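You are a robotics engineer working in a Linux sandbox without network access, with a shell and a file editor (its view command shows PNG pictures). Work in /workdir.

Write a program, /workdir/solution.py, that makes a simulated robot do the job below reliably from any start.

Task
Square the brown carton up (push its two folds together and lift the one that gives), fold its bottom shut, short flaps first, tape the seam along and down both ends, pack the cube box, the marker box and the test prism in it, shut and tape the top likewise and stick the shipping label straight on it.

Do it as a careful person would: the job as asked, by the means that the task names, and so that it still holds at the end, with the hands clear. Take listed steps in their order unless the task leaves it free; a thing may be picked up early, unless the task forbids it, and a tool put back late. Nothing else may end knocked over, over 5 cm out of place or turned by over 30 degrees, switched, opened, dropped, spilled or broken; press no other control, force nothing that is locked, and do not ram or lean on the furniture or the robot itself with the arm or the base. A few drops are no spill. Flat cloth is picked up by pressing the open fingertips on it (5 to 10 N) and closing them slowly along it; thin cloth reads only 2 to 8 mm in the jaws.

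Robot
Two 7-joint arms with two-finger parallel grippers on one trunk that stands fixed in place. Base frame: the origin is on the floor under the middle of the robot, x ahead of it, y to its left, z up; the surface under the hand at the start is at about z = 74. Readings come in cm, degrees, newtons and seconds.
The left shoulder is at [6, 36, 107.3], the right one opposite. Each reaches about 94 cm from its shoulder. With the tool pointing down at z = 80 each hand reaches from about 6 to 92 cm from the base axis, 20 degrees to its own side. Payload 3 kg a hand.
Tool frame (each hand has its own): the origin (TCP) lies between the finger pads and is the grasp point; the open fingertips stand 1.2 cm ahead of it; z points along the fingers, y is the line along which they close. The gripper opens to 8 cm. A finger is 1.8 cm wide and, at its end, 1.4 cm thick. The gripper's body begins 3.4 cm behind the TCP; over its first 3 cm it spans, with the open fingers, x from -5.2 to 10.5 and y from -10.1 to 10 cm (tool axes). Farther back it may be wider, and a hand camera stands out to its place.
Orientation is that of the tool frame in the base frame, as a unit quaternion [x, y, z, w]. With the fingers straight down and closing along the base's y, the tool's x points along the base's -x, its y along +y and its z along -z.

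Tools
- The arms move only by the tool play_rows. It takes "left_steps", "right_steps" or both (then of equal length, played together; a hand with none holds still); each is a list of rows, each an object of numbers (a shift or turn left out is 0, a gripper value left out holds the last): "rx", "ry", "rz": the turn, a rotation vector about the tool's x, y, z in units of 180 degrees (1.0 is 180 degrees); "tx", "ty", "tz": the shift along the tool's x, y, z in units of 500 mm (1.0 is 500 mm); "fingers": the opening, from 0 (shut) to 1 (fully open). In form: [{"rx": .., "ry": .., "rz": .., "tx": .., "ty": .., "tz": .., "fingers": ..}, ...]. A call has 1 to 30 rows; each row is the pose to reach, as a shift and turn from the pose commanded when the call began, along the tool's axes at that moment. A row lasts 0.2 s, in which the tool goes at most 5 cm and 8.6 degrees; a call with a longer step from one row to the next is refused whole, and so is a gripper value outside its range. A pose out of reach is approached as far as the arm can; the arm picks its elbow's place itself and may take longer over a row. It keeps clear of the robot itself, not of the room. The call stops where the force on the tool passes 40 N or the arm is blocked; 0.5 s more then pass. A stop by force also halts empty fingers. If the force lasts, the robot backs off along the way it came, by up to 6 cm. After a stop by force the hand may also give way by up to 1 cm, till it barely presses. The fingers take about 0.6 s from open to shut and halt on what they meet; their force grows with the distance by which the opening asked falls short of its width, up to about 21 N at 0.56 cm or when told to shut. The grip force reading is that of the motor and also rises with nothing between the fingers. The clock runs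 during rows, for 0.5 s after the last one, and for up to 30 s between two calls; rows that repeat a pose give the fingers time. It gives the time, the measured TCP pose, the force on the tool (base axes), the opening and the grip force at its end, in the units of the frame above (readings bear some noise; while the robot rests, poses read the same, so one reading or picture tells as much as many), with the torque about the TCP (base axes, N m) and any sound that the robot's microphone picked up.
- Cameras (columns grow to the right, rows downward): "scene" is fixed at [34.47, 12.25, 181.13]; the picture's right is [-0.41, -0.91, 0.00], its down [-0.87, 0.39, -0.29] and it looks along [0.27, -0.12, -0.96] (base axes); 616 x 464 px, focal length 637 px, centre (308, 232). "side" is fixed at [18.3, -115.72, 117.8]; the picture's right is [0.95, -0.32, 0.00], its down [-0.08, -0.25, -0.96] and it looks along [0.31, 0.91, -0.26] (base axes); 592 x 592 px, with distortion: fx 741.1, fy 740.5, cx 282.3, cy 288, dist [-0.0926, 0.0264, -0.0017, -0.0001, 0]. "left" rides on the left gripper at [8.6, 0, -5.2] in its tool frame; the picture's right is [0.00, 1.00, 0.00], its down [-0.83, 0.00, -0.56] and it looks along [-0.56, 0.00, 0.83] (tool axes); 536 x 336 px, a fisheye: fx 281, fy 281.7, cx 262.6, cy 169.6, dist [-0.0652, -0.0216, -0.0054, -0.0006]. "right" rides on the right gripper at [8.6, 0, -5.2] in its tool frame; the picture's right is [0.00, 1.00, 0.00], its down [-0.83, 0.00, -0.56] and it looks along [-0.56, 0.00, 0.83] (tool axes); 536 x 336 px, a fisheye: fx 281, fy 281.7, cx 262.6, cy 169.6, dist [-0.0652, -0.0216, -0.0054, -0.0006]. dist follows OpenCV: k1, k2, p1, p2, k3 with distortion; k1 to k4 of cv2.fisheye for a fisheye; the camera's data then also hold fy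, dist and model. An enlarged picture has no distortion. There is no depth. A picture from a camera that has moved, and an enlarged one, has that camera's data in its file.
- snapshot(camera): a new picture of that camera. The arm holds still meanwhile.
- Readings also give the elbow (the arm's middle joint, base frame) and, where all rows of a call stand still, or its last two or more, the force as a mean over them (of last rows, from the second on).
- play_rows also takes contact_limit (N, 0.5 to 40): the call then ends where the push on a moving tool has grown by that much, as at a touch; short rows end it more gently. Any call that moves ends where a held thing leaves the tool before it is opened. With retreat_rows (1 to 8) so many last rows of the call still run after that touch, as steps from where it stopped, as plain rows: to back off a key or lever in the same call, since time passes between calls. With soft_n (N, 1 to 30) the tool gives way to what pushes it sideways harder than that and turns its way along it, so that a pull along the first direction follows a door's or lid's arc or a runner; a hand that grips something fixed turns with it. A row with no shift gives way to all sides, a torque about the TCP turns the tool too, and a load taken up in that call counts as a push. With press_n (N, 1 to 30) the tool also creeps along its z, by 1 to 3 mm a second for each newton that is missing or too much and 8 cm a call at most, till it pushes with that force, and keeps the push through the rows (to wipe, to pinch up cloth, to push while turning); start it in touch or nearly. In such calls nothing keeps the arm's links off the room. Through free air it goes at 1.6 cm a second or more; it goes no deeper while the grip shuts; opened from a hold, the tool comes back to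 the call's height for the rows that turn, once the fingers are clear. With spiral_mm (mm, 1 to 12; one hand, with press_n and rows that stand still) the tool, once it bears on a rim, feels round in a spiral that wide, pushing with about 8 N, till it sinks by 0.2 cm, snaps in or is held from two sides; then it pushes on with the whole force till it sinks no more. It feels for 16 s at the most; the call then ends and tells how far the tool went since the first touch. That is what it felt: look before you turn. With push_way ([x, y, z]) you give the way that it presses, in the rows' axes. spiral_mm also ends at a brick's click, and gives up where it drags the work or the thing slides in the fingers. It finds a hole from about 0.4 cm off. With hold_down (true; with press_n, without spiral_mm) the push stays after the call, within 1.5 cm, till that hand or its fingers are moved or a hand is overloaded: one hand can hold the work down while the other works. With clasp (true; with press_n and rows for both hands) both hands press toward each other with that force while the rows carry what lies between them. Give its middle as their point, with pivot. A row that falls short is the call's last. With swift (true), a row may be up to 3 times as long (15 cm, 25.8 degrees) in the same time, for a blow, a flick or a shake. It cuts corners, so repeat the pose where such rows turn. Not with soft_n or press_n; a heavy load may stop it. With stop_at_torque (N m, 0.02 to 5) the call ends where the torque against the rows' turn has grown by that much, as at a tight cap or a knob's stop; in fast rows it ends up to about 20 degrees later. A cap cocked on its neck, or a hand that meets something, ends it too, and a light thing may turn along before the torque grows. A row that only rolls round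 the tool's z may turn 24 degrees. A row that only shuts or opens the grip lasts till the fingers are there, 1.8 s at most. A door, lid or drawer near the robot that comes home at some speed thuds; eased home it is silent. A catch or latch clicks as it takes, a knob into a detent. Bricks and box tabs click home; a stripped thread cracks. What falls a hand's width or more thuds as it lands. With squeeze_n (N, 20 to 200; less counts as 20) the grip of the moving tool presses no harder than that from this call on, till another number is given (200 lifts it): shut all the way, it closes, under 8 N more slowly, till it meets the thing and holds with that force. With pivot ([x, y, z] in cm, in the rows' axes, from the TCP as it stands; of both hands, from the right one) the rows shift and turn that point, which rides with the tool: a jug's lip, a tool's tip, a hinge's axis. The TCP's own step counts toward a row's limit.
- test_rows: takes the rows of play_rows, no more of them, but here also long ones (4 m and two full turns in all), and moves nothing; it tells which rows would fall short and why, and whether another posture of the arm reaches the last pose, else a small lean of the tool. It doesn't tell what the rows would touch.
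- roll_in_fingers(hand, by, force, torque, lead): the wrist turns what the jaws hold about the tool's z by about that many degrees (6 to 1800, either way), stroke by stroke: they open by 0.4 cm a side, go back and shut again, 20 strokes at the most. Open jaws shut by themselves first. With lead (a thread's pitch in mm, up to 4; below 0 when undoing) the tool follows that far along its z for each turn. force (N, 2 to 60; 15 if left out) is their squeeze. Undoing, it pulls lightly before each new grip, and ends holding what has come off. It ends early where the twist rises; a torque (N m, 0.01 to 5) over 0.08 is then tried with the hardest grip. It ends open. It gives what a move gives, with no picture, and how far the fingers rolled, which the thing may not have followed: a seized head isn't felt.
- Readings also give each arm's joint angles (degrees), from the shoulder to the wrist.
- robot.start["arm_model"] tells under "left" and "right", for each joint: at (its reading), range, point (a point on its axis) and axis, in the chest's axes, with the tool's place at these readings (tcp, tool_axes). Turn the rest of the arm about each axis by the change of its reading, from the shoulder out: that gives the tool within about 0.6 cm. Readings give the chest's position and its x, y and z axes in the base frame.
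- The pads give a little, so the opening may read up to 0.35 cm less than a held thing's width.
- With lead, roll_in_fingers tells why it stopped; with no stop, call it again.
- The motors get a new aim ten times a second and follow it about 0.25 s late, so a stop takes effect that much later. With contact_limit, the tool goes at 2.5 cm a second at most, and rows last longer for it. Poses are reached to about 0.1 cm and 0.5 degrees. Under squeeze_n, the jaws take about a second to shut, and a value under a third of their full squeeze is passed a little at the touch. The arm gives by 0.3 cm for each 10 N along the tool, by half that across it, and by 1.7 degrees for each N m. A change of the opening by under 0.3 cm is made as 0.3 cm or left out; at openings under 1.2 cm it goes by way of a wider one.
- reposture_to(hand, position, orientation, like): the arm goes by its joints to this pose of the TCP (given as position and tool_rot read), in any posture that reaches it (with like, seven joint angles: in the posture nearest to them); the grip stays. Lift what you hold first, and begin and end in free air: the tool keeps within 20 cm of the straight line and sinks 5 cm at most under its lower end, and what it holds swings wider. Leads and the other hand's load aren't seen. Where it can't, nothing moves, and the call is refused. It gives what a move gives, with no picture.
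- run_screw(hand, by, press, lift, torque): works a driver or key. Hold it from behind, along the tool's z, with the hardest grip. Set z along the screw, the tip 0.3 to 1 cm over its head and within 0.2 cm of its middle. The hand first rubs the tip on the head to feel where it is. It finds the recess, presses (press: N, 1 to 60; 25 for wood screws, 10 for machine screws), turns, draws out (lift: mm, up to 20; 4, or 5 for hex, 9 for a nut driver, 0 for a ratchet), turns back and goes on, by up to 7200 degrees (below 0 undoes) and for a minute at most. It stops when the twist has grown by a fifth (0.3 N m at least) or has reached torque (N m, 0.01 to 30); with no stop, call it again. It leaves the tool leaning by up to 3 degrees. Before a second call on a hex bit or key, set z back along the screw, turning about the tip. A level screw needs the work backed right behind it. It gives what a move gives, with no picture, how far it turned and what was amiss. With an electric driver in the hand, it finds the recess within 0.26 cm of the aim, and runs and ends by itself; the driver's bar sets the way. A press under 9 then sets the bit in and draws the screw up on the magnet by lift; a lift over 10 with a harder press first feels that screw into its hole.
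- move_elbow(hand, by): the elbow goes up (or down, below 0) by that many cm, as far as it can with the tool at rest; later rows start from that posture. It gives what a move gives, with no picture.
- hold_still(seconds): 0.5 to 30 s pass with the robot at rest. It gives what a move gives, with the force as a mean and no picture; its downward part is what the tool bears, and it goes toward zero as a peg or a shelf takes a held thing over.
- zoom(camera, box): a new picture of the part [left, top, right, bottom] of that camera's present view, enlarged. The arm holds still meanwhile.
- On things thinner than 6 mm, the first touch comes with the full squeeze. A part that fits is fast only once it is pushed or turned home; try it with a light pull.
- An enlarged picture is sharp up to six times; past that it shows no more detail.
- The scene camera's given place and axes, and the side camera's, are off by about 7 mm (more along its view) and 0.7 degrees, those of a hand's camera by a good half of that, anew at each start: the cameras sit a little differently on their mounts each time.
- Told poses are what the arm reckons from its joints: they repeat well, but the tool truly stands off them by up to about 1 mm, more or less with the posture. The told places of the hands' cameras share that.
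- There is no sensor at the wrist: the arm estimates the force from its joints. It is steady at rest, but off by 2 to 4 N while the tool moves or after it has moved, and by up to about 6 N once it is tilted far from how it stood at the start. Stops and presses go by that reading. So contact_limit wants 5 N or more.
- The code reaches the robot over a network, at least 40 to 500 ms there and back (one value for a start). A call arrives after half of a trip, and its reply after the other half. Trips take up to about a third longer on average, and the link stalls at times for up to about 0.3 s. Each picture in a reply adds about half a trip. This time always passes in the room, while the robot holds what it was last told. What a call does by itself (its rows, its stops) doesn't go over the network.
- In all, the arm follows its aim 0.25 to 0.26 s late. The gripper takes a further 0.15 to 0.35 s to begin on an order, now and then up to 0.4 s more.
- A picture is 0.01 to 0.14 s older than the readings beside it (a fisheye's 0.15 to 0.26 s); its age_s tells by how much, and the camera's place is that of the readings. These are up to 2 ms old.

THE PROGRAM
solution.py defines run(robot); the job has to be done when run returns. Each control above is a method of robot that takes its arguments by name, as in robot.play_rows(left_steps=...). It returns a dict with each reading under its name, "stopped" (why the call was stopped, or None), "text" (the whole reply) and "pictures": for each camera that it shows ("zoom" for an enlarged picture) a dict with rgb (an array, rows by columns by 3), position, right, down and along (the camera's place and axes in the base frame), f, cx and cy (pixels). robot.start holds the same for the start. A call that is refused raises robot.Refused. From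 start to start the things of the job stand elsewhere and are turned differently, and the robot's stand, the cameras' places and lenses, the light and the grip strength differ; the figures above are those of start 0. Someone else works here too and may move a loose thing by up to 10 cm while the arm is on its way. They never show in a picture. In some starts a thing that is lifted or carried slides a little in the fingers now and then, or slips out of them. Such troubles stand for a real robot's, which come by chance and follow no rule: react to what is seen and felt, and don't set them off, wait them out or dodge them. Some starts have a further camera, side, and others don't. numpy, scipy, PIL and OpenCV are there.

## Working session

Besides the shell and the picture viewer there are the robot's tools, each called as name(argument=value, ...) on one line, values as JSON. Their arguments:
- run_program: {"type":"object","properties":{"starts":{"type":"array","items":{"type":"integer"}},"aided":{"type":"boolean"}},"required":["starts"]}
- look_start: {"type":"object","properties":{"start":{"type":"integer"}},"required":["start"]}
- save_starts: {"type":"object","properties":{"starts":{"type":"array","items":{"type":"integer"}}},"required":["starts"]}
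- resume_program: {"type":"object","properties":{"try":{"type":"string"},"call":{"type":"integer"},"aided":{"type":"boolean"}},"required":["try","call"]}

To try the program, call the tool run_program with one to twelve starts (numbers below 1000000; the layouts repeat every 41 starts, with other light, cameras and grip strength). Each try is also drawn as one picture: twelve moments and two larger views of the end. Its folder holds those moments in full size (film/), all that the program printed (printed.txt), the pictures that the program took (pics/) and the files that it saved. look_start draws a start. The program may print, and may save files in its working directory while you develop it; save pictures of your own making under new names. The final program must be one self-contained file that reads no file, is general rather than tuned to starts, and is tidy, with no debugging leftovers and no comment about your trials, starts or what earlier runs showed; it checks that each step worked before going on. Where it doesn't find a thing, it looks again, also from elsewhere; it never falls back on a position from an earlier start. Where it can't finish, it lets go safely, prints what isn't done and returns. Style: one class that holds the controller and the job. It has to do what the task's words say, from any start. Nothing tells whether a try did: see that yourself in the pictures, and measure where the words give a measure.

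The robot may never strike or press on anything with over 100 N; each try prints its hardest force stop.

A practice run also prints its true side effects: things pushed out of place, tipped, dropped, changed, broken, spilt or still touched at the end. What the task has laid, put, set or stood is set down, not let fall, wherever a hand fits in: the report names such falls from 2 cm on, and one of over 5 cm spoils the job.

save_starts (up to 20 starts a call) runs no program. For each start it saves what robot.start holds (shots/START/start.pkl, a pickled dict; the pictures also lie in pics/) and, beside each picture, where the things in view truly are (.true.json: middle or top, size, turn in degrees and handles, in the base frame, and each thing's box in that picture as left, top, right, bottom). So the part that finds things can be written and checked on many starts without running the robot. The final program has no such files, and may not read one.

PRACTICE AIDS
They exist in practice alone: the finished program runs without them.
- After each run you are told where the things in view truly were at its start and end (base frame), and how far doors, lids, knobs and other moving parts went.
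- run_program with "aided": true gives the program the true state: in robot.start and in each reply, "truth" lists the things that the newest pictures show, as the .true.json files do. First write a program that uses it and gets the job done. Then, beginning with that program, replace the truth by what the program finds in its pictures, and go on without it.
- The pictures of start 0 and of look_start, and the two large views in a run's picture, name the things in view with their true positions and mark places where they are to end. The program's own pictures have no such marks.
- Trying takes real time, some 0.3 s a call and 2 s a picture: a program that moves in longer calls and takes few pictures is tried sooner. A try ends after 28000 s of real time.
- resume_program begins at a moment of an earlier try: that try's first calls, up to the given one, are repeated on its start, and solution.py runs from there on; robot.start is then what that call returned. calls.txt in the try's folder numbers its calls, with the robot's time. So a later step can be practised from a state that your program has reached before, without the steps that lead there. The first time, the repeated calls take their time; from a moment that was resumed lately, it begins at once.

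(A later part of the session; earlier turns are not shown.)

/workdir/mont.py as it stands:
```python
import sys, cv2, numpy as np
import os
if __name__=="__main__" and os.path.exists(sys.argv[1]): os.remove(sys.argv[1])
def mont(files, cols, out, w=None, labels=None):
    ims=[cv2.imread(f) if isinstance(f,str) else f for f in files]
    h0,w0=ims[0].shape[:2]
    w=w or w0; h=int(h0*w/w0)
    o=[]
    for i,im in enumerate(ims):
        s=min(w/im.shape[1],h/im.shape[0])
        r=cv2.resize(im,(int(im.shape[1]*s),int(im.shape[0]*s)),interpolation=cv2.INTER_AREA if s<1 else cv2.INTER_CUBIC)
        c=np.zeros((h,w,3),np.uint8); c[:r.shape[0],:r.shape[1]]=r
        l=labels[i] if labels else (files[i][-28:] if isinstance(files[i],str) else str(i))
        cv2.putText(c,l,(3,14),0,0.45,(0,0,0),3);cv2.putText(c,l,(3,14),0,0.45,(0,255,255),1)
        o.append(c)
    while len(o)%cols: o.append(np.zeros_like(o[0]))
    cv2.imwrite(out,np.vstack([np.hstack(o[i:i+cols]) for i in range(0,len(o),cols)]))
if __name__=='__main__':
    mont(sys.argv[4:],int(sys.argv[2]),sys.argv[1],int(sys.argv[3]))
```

View /workdir/v/a.png

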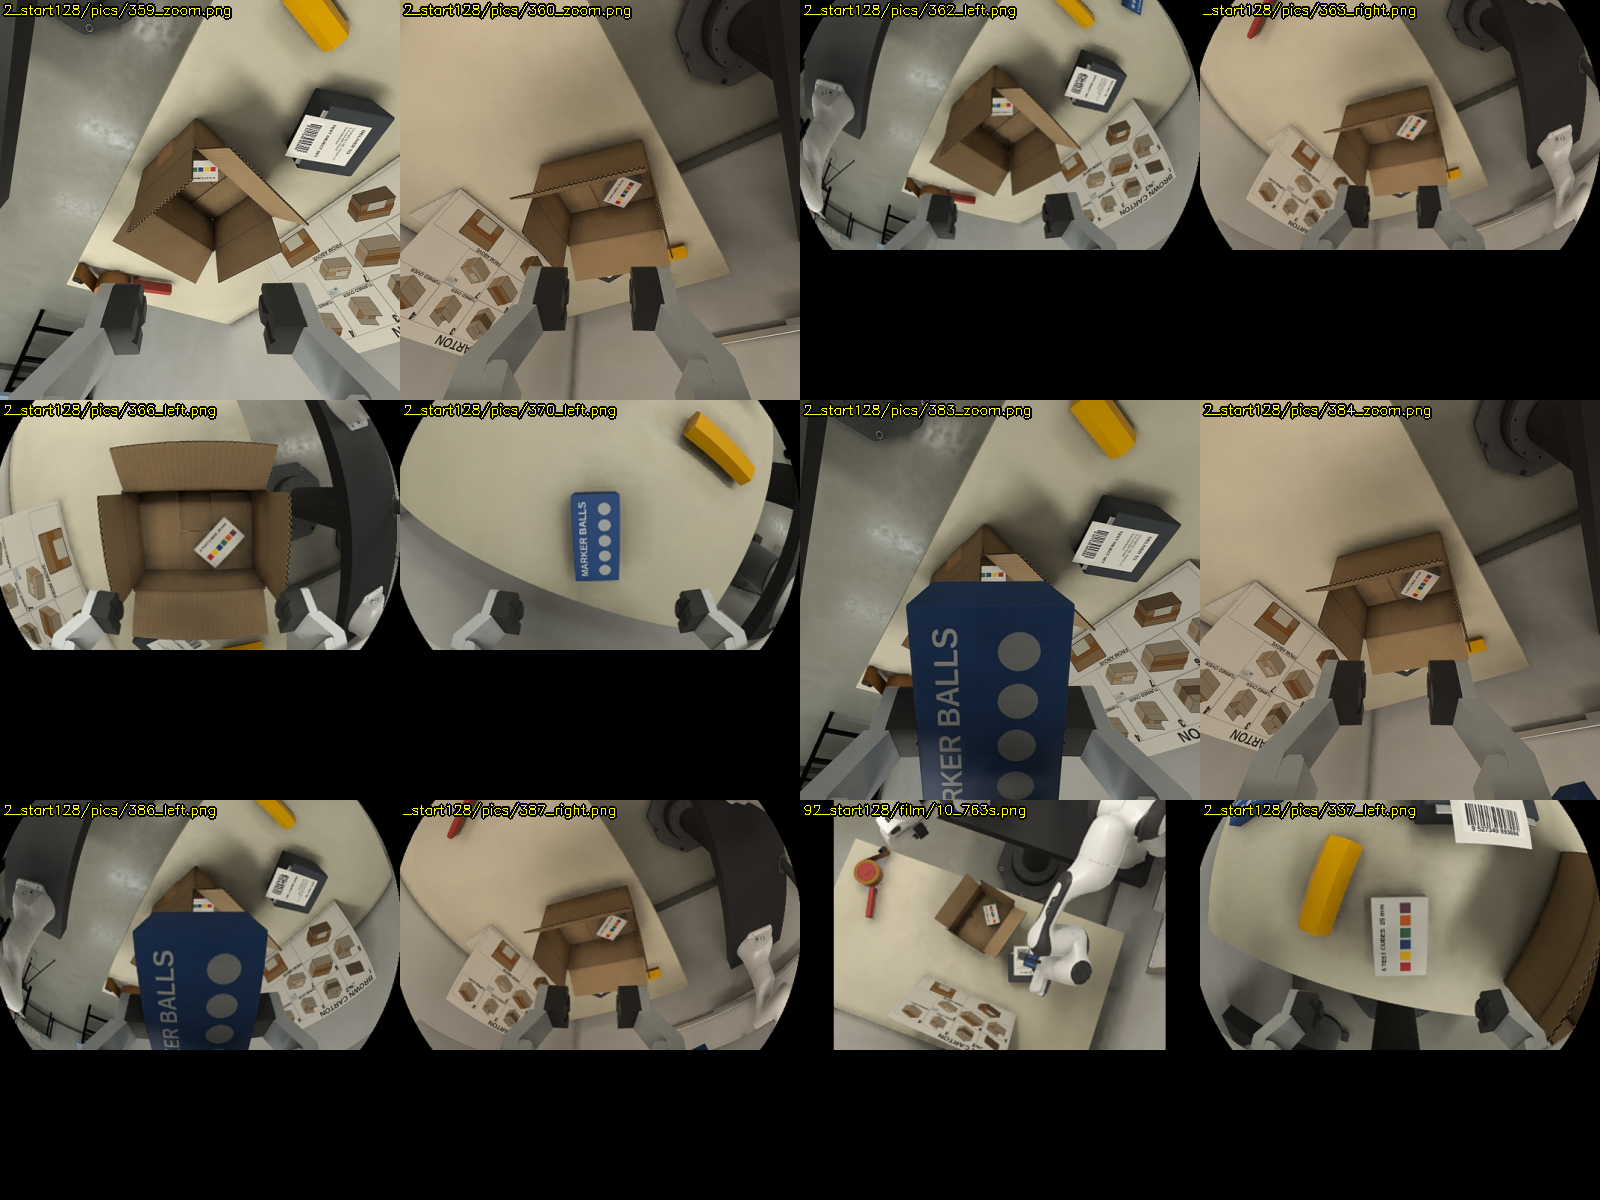

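```bash
cd /workdir; cat src/d_look.py
```

```text
    # ------------------------------------------------------------ seeing

    @staticmethod
    def view_of(picture):
        dist = vec(*picture["dist"]) if picture.get("model") == "fisheye" else None
        return SimpleNamespace(position=vec(*picture["position"]), rgb=np.ascontiguousarray(picture["rgb"]), dist=dist,
                               axes=np.column_stack([unit(picture[key]) for key in ("right", "down", "along")]),
                               focal=vec(picture["f"], picture.get("fy", picture["f"])),
                               centre=vec(picture["cx"], picture["cy"]))

    def camera_of(self, hand, picture):
        """A hand's camera in its tool frame, with the table's colour and the error of its mount, both still unknown."""
        view, (position, axes) = self.view_of(picture), self.pose(hand)
        view.position, view.axes = axes.T @ (view.position - position), axes.T @ view.axes
        view.table, view.error = None, np.zeros(6)
        return view

    @staticmethod
    def corrected(view, error):
        """The view of a camera that sits off its told place by a shift (cm) and a turn (degrees) in the tool frame."""
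        twist = Rotation.from_rotvec(np.radians(view.tool @ error[3:])).as_matrix()
        return SimpleNamespace(**{**vars(view), "position": view.position + view.tool @ error[:3],
                                  "axes": twist @ view.axes})

    def picture(self, hand, point=None, radius=None):
        """A view from a hand's camera: all of it, or the ball of that radius round the point, enlarged."""
        camera, (position, axes) = self.camera[hand], self.pose(hand)
        box = None
        if radius:
            local = axes.T @ (point - position)
            size = vec(*camera.rgb.shape[1::-1])
            half = size / size[1] * camera.focal[0] * np.arctan(radius / np.linalg.norm(local - camera.position))
            middle = np.clip(project(camera, local), half, size - half)
            box = [int(v) for v in (*(middle - half), *(middle + half))] if half[1] < 0.35 * size[1] else None
        if box:
            picture = self.call("zoom", camera=hand, box=box)["pictures"]["zoom"]
        else:
            picture = self.call("snapshot", camera=hand)["pictures"][hand]
        return self.develop(hand, picture)

    def develop(self, hand, picture):
        """Add the tones to a picture, and the part of it that the robot hides."""
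        camera, view = self.camera[hand], self.view_of(picture)
        position, view.tool = self.pose(hand)
        view.hand = hand
        view = self.corrected(view, camera.error)
        hidden = np.zeros(view.rgb.shape[:2], np.uint8)
        if view.dist is not None:
            hidden[:] = 1
            cv2.circle(hidden, np.int32(view.centre).tolist(), int(0.9 * view.focal[0]), 0, -1)
        inner = self.opening(hand) / 2 - 0.2
        for side in (1, -1):
            for low, high in (((-1.2, inner, -1.5), (1.2, inner + 2.2, 1.5)),
                              ((-1.6, inner + 0.6, -3.6), (1.6, inner + 3.6, -0.5)),
                              ((-3, 0, -6), (3, 10.3, -3.2))):
                pixels = project(view, position + cuboid(low, high) * (1, side, 1) @ view.tool.T)
                cv2.fillConvexPoly(hidden, cv2.convexHull(np.int32(np.clip(pixels, -5000, 5000))), 1)
        second = self.arm[other(hand)]
        for ball, radius in zip(arm_balls(second, self.joints(other(hand))), second.radius):
            if unit(ball - view.position) @ view.axes[:, 2] > 0.3:
                rim = disc(0, 0, radius + 1, 0) @ frame(ball - view.position, x=view.axes[:, 0]).T + ball
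                cv2.fillConvexPoly(hidden, np.int32(np.clip(project(view, rim), -5000, 5000)), 1)
        view.hidden = hidden.astype(np.float32)
        if camera.table is None:
            camera.table = self.table_colour(view)
        view.tones = tones(view.rgb, camera.table)
        return view

    @staticmethod
    def table_colour(view):
        """The commonest bright colour on the middle of the table."""
        spots = np.array([[(x, y, TABLE) for x in np.arange(55, 72, 0.5)] for y in np.arange(-60, 42, 0.5)])
        pixels = project(view, spots)
        colours = sample(cv2.blur(view.rgb, (3, 3)), pixels)[sample(view.hidden, pixels, 1.0) < 0.5].astype(float) + 1
        colours = colours[colours[:, 1] > np.median(colours[:, 1])]
        warmth = np.log(colours[:, 0] / colours[:, 2])
        counts, edges = np.histogram(warmth, np.arange(-0.5, 1, 0.02))
        return np.median(colours[np.abs(warmth - edges[counts.argmax()] - 0.01) < 0.04], axis=0)

    @staticmethod
    def filled_mask(view, colours, gap):
        """A colour mask with print, other holes and gaps of that many pixels filled."""
        mask = cv2.morphologyEx(colour_mask(view, *colours), cv2.MORPH_OPEN, np.ones((3, 3), np.uint8))
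        mask = cv2.morphologyEx(mask, cv2.MORPH_CLOSE, cv2.getStructuringElement(cv2.MORPH_ELLIPSE, (gap | 1,) * 2))
        contours = cv2.findContours(mask, cv2.RETR_EXTERNAL, cv2.CHAIN_APPROX_SIMPLE)[0]
        return cv2.drawContours(mask, contours, -1, 1, -1)

    def search(self, views, name, shape, colours, area, yaws, near=None):
        """Find a rigid thing on the table by its colours; gives its place, or None."""
        points = np.vstack(shape)
        middle = (points.min(0) + points.max(0)) / 2
        radius = np.linalg.norm(points - middle, axis=1).max()
        seeds = []
        for view in views:
            top = self.without_others(overhead(view), name)
            mask = self.filled_mask(top, colours, 1) * (top.hidden < 0.5)
            for blob in blobs(cv2.morphologyEx(mask, cv2.MORPH_CLOSE, np.ones((7, 7), np.uint8)), 9 * area * 0.35)[:6]:
                spot = on_level(top, blob.mean(0), TABLE + middle[2])
                close = near is None or np.linalg.norm((spot - near)[:2]) < 20
                if close and len(blob) < 9 * area * 5 and self.on_table(spot):
                    seeds += [spot] * all(np.linalg.norm(spot - seed) > 0.4 * radius for seed in seeds)
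        best, best_score = None, 0.0
        for seed in seeds:
            parts = [self.without_others(close_up(view, seed, radius * 1.3 + 3, 150), name) for view in views]
            parts = sorted(parts, key=lambda part: part.hidden.mean() + np.linalg.norm(part.position - seed) / 100)[:3]
            masks = [self.filled_mask(part, colours, int(55 / radius)) for part in parts]
            shown = 1 - np.array([part.hidden for part in parts])

            def model(values, _=None):
                return standing_at(shape, *values)

            def score(values):
                drawn = np.array([outline(part, model(values))[0] for part in parts])
                return (drawn * shown * masks).sum() / ((drawn * (0.75 * shown + 0.25)).sum() + 50)

            starts = sorted(([*(seed - turn(Z, yaw) @ middle)[:2], yaw] for yaw in yaws), key=score)
            for start in starts[-2:]:
                values, agree = fit(parts, masks, model, start, (10, 10, 40),
                                    np.minimum(radius / 3, (6, 6, 3, 3, 2, 1.2, 0.7, 0.7)))
                if agree * score(values) > best_score and self.on_table(values):
                    best, best_score = values, agree * score(values)
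        return place(*best, score=best_score) if best_score > 0.25 else None

    def on_table(self, spots):
        x, y = spots[..., 0], spots[..., 1]
        return (x > self.near_edge) & (x < self.near_edge + 66) & (y > self.right_end + 1) & (y < self.left_end - 1)

    def without_others(self, view, name):
        """The view with the fixtures, and the floor, hidden where they could be taken for the named thing."""
        alike = {"cube box": ("leaflet", "feeder"), "label": ("leaflet",), "carton": ("tape gun", "label"),
                 "test prism": ("tape gun",)}
        hulls = [cv2.convexHull(np.float32(project(view, corners(box))))[:, 0]
                 for thing in alike.get(name, ()) for box in self.things.get(thing, ())]
        hidden = np.maximum(view.hidden, draw(view, hulls))
        if name == "cube box":
            hidden[~self.on_table(table_spots(view) - X + Y)] = 1
        return SimpleNamespace(**{**vars(view), "hidden": hidden})

    def find_table(self, views):
        """The table's near edge and its two ends: the lines beyond which little has the table's colour."""
        tops = [overhead(view) for view in views]
        seen = sum(1 - top.hidden for top in tops)
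        off = sum((cv2.blur(top.tones[1] - top.tones[0], (3, 3)) > 0.028) * (1 - top.hidden) for top in tops)
        xs = on_level(tops[0], [(0, row) for row in range(len(seen))], TABLE)[:, 0]
        ys = on_level(tops[0], [(column, 0) for column in range(seen.shape[1])], TABLE)[:, 1]

        def first_off(part, axis, candidates, values):
            share = ((off * part).sum(axis) + 1) / ((seen * part).sum(axis) + 1)
            return values[candidates & (share > 0.6)]

        self.near_edge = first_off(np.abs(ys + 10) < 50, 1, xs < 60, xs).max(initial=18)
        strip = (np.abs(xs - self.near_edge - 24) < 22)[:, None]
        self.right_end = first_off(strip, 0, ys < -60, ys).max(initial=-78)
        self.left_end = max(first_off(strip, 0, ys > 40, ys).min(initial=58), self.right_end + TABLE_LENGTH - 5)

    def find_leaflet(self, views):
        """The leaflet, by its lower part, which stands out against the table; or None."""
        tops, masks, votes = [overhead(view) for view in views], [], 0
        face = np.array([LEAFLET[0] + LEAFLET[1] @ (0, y, z) for y in range(-20, 21, 2) for z in range(-14, 3, 2)])
        starts = [(x, y, yaw) for x in self.near_edge + np.arange(20, 62, 2) for y in range(-45, 31, 3)
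                  for yaw in range(-24, 25, 12)]
        faces = np.array([standing_at([face], *start)[0] for start in starts])
        for top in tops:
            spots = table_spots(top)
            pale = colour_mask(top, "pale") * self.on_table(spots) * self.on_table(spots + 7 * Y) * (top.hidden < 0.5)
            masks.append(cv2.morphologyEx(pale, cv2.MORPH_OPEN, np.ones((3, 3), np.uint8)))
            covered = cv2.dilate(colour_mask(top, "brown", "dark", "red"), np.ones((5, 5), np.uint8))
            top.hidden = np.maximum(top.hidden, np.float32(covered | ~self.on_table(spots)))
            votes += sample((2 * np.float32(masks[-1]) - 1) * (1 - top.hidden), project(top, faces)).mean(1)
        if votes.max() < 0.25:
            return None
        values, _ = fit(tops, masks, lambda values, _: standing_at([corners(LEAFLET)], *values), starts[votes.argmax()],
                        (10, 10, 20), (5, 5, 3, 3, 1.5, 1.5, 0.9, 0.9))
        return place(*values)

    def find_label(self, views):
        """The label on its feeder; its x points to the free end."""
        feeder = self.search(views, "label", [cuboid((-6, -5.9, 0), (6, 5.9, FEEDER_HEIGHT))], ("dark", "white"), 150,
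                             range(0, 90, 15))
        label = feeder and self.search(views, "label", LABEL_SHAPE, ("white",), 90, range(0, 180, 15), feeder.at)
        if label and (label.at - feeder.at) @ label.u < 0:
            label = place(*label.at[:2], label.yaw + 180)
        return label

    def find_item(self, views, name):
        length, width, _, colours, shape = ITEMS[name]
        return self.search(views, name, shape, colours, length * width, range(0, 180, 15))

    def find_gun(self, views):
        near = None
        for view in views:
            top = overhead(view)
            red = cv2.morphologyEx(colour_mask(top, "red") * (top.hidden < 0.5), cv2.MORPH_CLOSE,
                                   np.ones((3, 3), np.uint8))
            parts = blobs(red, 120)[:2]
            if len(parts) == 2:
                handle, hub = sorted(parts, key=lambda part: np.divide(*np.linalg.eigvalsh(np.cov(part.T))))
                handle = on_level(top, handle.mean(0), TABLE + GUN_LEVEL)
                hub = on_level(top, hub.mean(0), TABLE + 2 * GUN_LEVEL)
                parts = [close_up(each, (handle + hub) / 2, 16) for each in views]
                values, agree = fit(parts, [colour_mask(part, "red") for part in parts],
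                                    lambda values, _: standing_at(GUN_RED, *values),
                                    (*handle[:2], heading(hub - handle) - 12), (5, 5, 20),
                                    (2, 2, 1.2, 1.2, 0.7, 0.7, 0.5))
                if agree > (near.score if near else 0.4):
                    near = place(*values, score=agree)
        return near

    def find_handle(self, views):
        """The middle of the gun's handle and the way from it to the nose, however the gun has fallen; or None."""
        def axes_of(values):
            return turn(Z, values[3]) @ turn(Y, values[4])

        def model(values, _=None):
            return [cuboid((-6.3, -1.2, -1.2), (6.3, 1.2, 1.2)) @ axes_of(values).T + values[:3]]

        def red_round(point):
            return sum(colour_mask(close_up(view, point, 5, 30), "red").sum() for view in views)

        best, best_score = None, 0.4
        for top in map(overhead, views):
            for blob in blobs(colour_mask(top, "red") * (top.hidden < 0.5), 100)[:2]:
                column, row = np.linalg.eigh(np.cov(blob.T))[1][:, 1]
                for level in (2.5, 7, 13, 21):
                    seed = on_level(top, blob.mean(0), TABLE + level)
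                    parts = [close_up(view, seed, 13, 130) for view in views]
                    masks = [colour_mask(part, "red") for part in parts]
                    values, agree = fit(parts, masks, model, (*seed, heading((row, column)), 0), (5, 5, 3, 20, 20),
                                        (1.3,) * 6 + (0.9, 0.9, 0.7, 0.7))
                    drawn = [outline(part, model(values))[0] * (1 - part.hidden) for part in parts]
                    score = agree * sum((d * mask).sum() / (d.sum() + 100) for d, mask in zip(drawn, masks))
                    if score > best_score and values[2] > TABLE:
                        best, best_score = values, score
        if best is None:
            return None
        along = axes_of(best)[:, 0]
        return best[:3], max((along, -along), key=lambda way: red_round(best[:3] + 13 * way))

    def find_flat_carton(self, views):
        """The flat carton, about the middle of its lower long wall; its x points to the fold that lifts."""
        flat = self.search(views, "carton", lying_shape(2), ("brown",), 1000, range(-180, 0, 10))
        if flat is None:
            return None
        dark = []
        for along in (5, 11):
            slit = flat.at + Z + np.array([[flat.u * (along + d) + flat.v * v for d in np.linspace(-1, 1, 11)]
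                                           for v in (-11, -9, -7, 7, 9, 11)])
            dark.append(sum(np.ptp(sample(view.tones[2], project(view, slit)), axis=1).sum()
                            * (sample(view.hidden, project(view, slit), 1.0).max() < 0.5) for view in views))
        return flat if dark[0] > dark[1] else place(*(flat.at + 16 * flat.u)[:2], flat.yaw + 180)

    def note_leaflet(self, leaflet):
        self.leaflet = leaflet
        middle = leaflet.at + leaflet.axes @ (LEAFLET[0] + 3 * LEAFLET[1][:, 0])
        self.things["leaflet"] = [block(middle, leaflet.axes @ LEAFLET[1], (6, 42, 30.6))]

    def note_label(self, label):
        self.label = label
        self.things["feeder"] = [block(label.at - 2.6 * label.u + 3.75 * Z, label.axes, (12.4, 12.4, 7.5)),
                                 block(label.at + FEEDER_HEIGHT * Z, label.axes,
                                       (LABEL_LENGTH + 1, LABEL_WIDTH + 1, 0.6))]

    def note_item(self, name, item):
        self.items[name] = item
        self.things[name] = [block(item.at + Z * ITEMS[name][2] / 2, item.axes, ITEMS[name][:3])]

    def note_gun(self, gun):
        self.gun = gun
        self.things["tape gun"] = gun_boxes(gun)

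    def note_carton(self, carton, solids):
        self.carton = carton = SimpleNamespace(**{**vars(self.carton or carton), **vars(carton), "shape": solids})
        points = np.vstack(solids)
        low, high = points.min(0), points.max(0)
        self.things["carton"] = [block(carton.at + carton.axes @ (low + high) / 2, carton.axes, high - low)]

    def lookout_views(self, target=None, radius=None):
        """Pictures from both lookouts: of the whole table, or of the ball of that radius round the target."""
        self.go_to_lookouts()
        self.wait(0.5)
        return [self.picture(hand, target, radius) for hand in HANDS]

    def views_from_above(self, hand, positions):
        """Pictures taken looking down and ahead, from those of the positions that the arm can reach."""
        views = []
        for position in positions:
            poses = [{hand: [(position, frame(leaning(X, lean), x=-X))]} for lean in (5, -15)]
            if min(self.plan(**pose)[0] for pose in poses) < 30:
                self.prepare(*poses)
                self.grip(**{hand: 8})
                views.append(self.picture(hand))
        return views

    def calibrate(self, views, flat):
        """Find how each camera sits off its told place, from views of the flat carton at several turns of the hand."""
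        parts = [self.without_others(close_up(view, flat.at + 8 * flat.u, 28, 360), "carton") for view in views]

        def model(values, view):
            true = self.corrected(view, values[4:10] if view.hand == "left" else values[10:])
            return [(solid - true.position) @ true.axes @ view.axes.T + view.position
                    for solid in standing_at(lying_shape(values[3]), *values[:3])]

        spread = [3, 3, 5, 1] + [0.5, 0.5, 0.5, 0.5, 0.5, 0.5] * 2
        values, agree = fit(parts, [colour_mask(part, "brown") for part in parts], model,
                            [*flat.at[:2], flat.yaw, 2] + [0] * 12, spread, (1.5, 1.5, 0.9, 0.9, 0.6, 0.6, 0.5))
        if agree < 0.7:
            return False
        self.camera["left"].error, self.camera["right"].error = values[4:10], values[10:]
        return True

    def fit_carton(self, views, shape, extras, spread, wide):
        """Fit a shape, from each first guess at its further values; near its last place, or anywhere if `wide`."""
        guess, middle = self.carton, np.vstack(shape(extras[0])).mean(0)
        seeds = [(*guess.at[:2], guess.yaw)]
        for view in views if wide else ():
            top = self.without_others(overhead(view), "carton")
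            for blob in blobs(colour_mask(top, "brown") * (top.hidden < 0.5), 2500)[:1]:
                spot = on_level(top, blob.mean(0), TABLE + middle[2])
                seeds += [(*(spot - turn(Z, guess.yaw + by) @ middle)[:2], guess.yaw + by)
                          for by in (-40, -20, 0, 20, 40)]

        def fitted(start, size):
            centre = vec(*start[:2], TABLE) + turn(Z, start[2]) @ middle
            parts = [self.without_others(close_up(view, centre, 27, size), "carton") for view in views]
            return fit(parts, [colour_mask(part, "brown") for part in parts],
                       lambda values, _: standing_at(shape(values[3:]), *values[:3]), start, [8, 8, 25, *spread])

        start = [*seeds[0], *extras[0]]
        if len(seeds) * len(extras) > 1:
            start = max((fitted([*seed, *extra], 150) for seed in seeds for extra in extras),
                        key=lambda found: found[1])[0]
        values, agree = fitted(start, 400)
        return place(*values[:3], opening=values[3], flaps=values[4:], score=agree)

    def look_at_carton(self, shape, extras, spread):
        """Find the carton from both lookouts and note it."""
        middle = self.carton.at + self.carton.axes @ np.vstack(shape(extras[0])).mean(0)
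        carton = self.fit_carton(self.lookout_views(middle, 21), shape, extras, spread, wide=False)
        if carton.score < 0.75:
            again = self.fit_carton(self.lookout_views(), shape, extras, spread, wide=True)
            carton = max(carton, again, key=lambda found: found.score)
        if carton.score < 0.63:
            raise Unseen("the carton is not as it should be")
        self.note_carton(carton, shape([carton.opening, *carton.flaps]))
        return carton

    def look_at_lying(self, *openings, far=OPEN):
        return self.look_at_carton(lambda values: lying_shape(values[0], far), [[angle] for angle in openings], [30])

    def look_at_upright(self, lower, *uppers):
        return self.look_at_carton(lambda values: upright_shape(values[0], lower, values[1:]),
                                   [[90, *upper] for upper in uppers], [8] + [10] * 4)

    @staticmethod
    def seen(look, *arguments, **named):
        try:
            return look(*arguments, **named)
        except Unseen:
            return None

    def survey(self):
        """Find the table and all that lies on it."""
        def views_from(x, left_y, right_y, lean):
            axes = frame(leaning(X, lean), x=-X)
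            self.move(rest=4, left=[(vec(x, left_y, 116), axes)], right=[(vec(x, right_y, 116), axes)])
            return [self.picture(hand) for hand in HANDS]

        views = views_from(39, 20, -30, 10) + views_from(53, 26, -20, 0)
        self.find_table(views)
        self.station = place(max(55, self.near_edge + 15), -10, STATION_YAW)
        leaflet = self.find_leaflet(views) or self.find_leaflet(views_from(62, 15, -18, -5))
        if leaflet:
            self.note_leaflet(leaflet)
        views += self.lookout_views()
        gun = self.find_gun(views)
        if gun:
            self.note_gun(gun)
        flat = self.find_flat_carton(views)
        if flat and self.calibrate(views, flat):
            views = [self.corrected(view, self.camera[view.hand].error) for view in views]
        gun, flat, label = self.find_gun(views), self.find_flat_carton(views), self.find_label(views)
        for spot in ((46, 8, -45, 10), (62, 22, -35, 5)):
            if not (gun and flat and label):
                views = views_from(*spot)
                gun, flat = gun or self.find_gun(views), flat or self.find_flat_carton(views)
                label = label or self.find_label(views)
        if not (gun and flat and label):
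            raise RuntimeError("the carton, the tape gun or the label is not to be seen")
        self.gun_home = gun
        self.note_gun(gun)
        self.note_carton(flat, lying_shape(2))
        self.note_label(label)
        for name in ITEMS:
            item = self.find_item(views, name)
            if item:
                self.note_item(name, item)
```

```bash
cd /workdir; P=runs/092_start128/pics; python mont.py v/a.png 3 500 $P/307_zoom.png $P/308_zoom.png $P/324_left.png $P/320_zoom.png $P/321_zoom.png $P/337_left.png $P/359_zoom.png $P/360_zoom.png $P/366_left.png; cat vt.py; cat $P/359_zoom.json
```

```text
"""offline harness for survey pictures"""
import pickle,glob,time,numpy as np,cv2
from mont import mont
np.set_printoptions(precision=2,suppress=True,linewidth=170)
src=''.join(open(f).read() for f in sorted(glob.glob('/workdir/src/*.py')))
exec(compile(src,'job','exec'),globals())
class R0:
    def __init__(s,n): s.start=pickle.load(open(f'/workdir/shots/{n%41}/start.pkl','rb'))
def survey(n):
    d=pickle.load(open(f'/workdir/runs/038_start{n}/survey.pkl','rb')); j=CartonJob(R0(n)); V=[]
    for h,p,T,r in d: j.now=r; V.append(j.develop(h,p))
    return j,V,d[-1][2]
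def show(view,solids=None,mask=None):
    im=view.rgb[:,:,::-1].copy(); im[view.hidden>.5]//=2
    if mask is not None: cv2.drawContours(im,cv2.findContours(np.uint8(mask),cv2.RETR_LIST,cv2.CHAIN_APPROX_NONE)[0],-1,(255,0,255),1)
    if solids is not None:
        for p in outline(view,solids)[1]: cv2.circle(im,np.int32(p+.5).tolist(),0,(0,255,0),-1)
    return im
def load(run,stage,left=None,right=None):
    S=pickle.load(open(glob.glob(f'/workdir/runs/{run}*')[0]+f'/state_{stage}.pkl','rb')); j=CartonJob.__new__(CartonJob); vars(j).update(S)
    j.now={}; j.barred=[]; j.taken_at={}; J=CartonJob(R0(0)); j.columns=J.columns; j.arm=J.arm
    for h,q in (('left',left),('right',right)):
        setq(j,h,j.arm[h].zero if q is None else q)
    return j
def setq(j,h,q):
    q=np.array(q,float); p,R=tool_pose(j.arm[h],q); j.now[h+'_joint angles']=q; j.now[h+'_position']=p; j.now[h+'_tool_rot']=Rotation.from_matrix(R).as_quat(); j.now[h+'_grip_width']=4; j.aim[h]=(p,R)
def why(j,tr):
    o=''
    for h,t in tr.items():
        arm=j.arm[h]; m=np.minimum(t-arm.limits[:,0],arm.limits[:,1]-t); g=j.room_gap(h,t,LINK_BALLS)
        o+=f"{h[0]}{t[0].round().astype(int).tolist()} margin {m.min():.0f}(j{m.min(0).argmin()+1}) gap {g.min():.1f}@{g.argmin()} sp {np.abs(np.diff(t,axis=0)).max():.0f} | "
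    if len(tr)==2:
        G=ball_gap(arm_balls(j.arm['left'],tr['left']),j.arm['left'].radius,arm_balls(j.arm['right'],tr['right']),j.arm['right'].radius); G[:,LINK_BALLS:,LINK_BALLS:]=G[:,LINK_BALLS-3:,-8:]=G[:,-8:,LINK_BALLS-3:]=99
        i=np.unravel_index(G.argmin(),G.shape); o+=f'mutual {G.min():.1f} at {[int(a) for a in i]} of {len(G)}'
    return o
{"position": [35.53, 17.91, 118.87], "right": [0.8522, 0.5233, 0.0017], "down": [0.3855, -0.63, 0.6741], "along": [0.3538, -0.5738, -0.7386], "f": 339.4, "cx": 264.4, "cy": 260.5, "age_s": 0.218}
```

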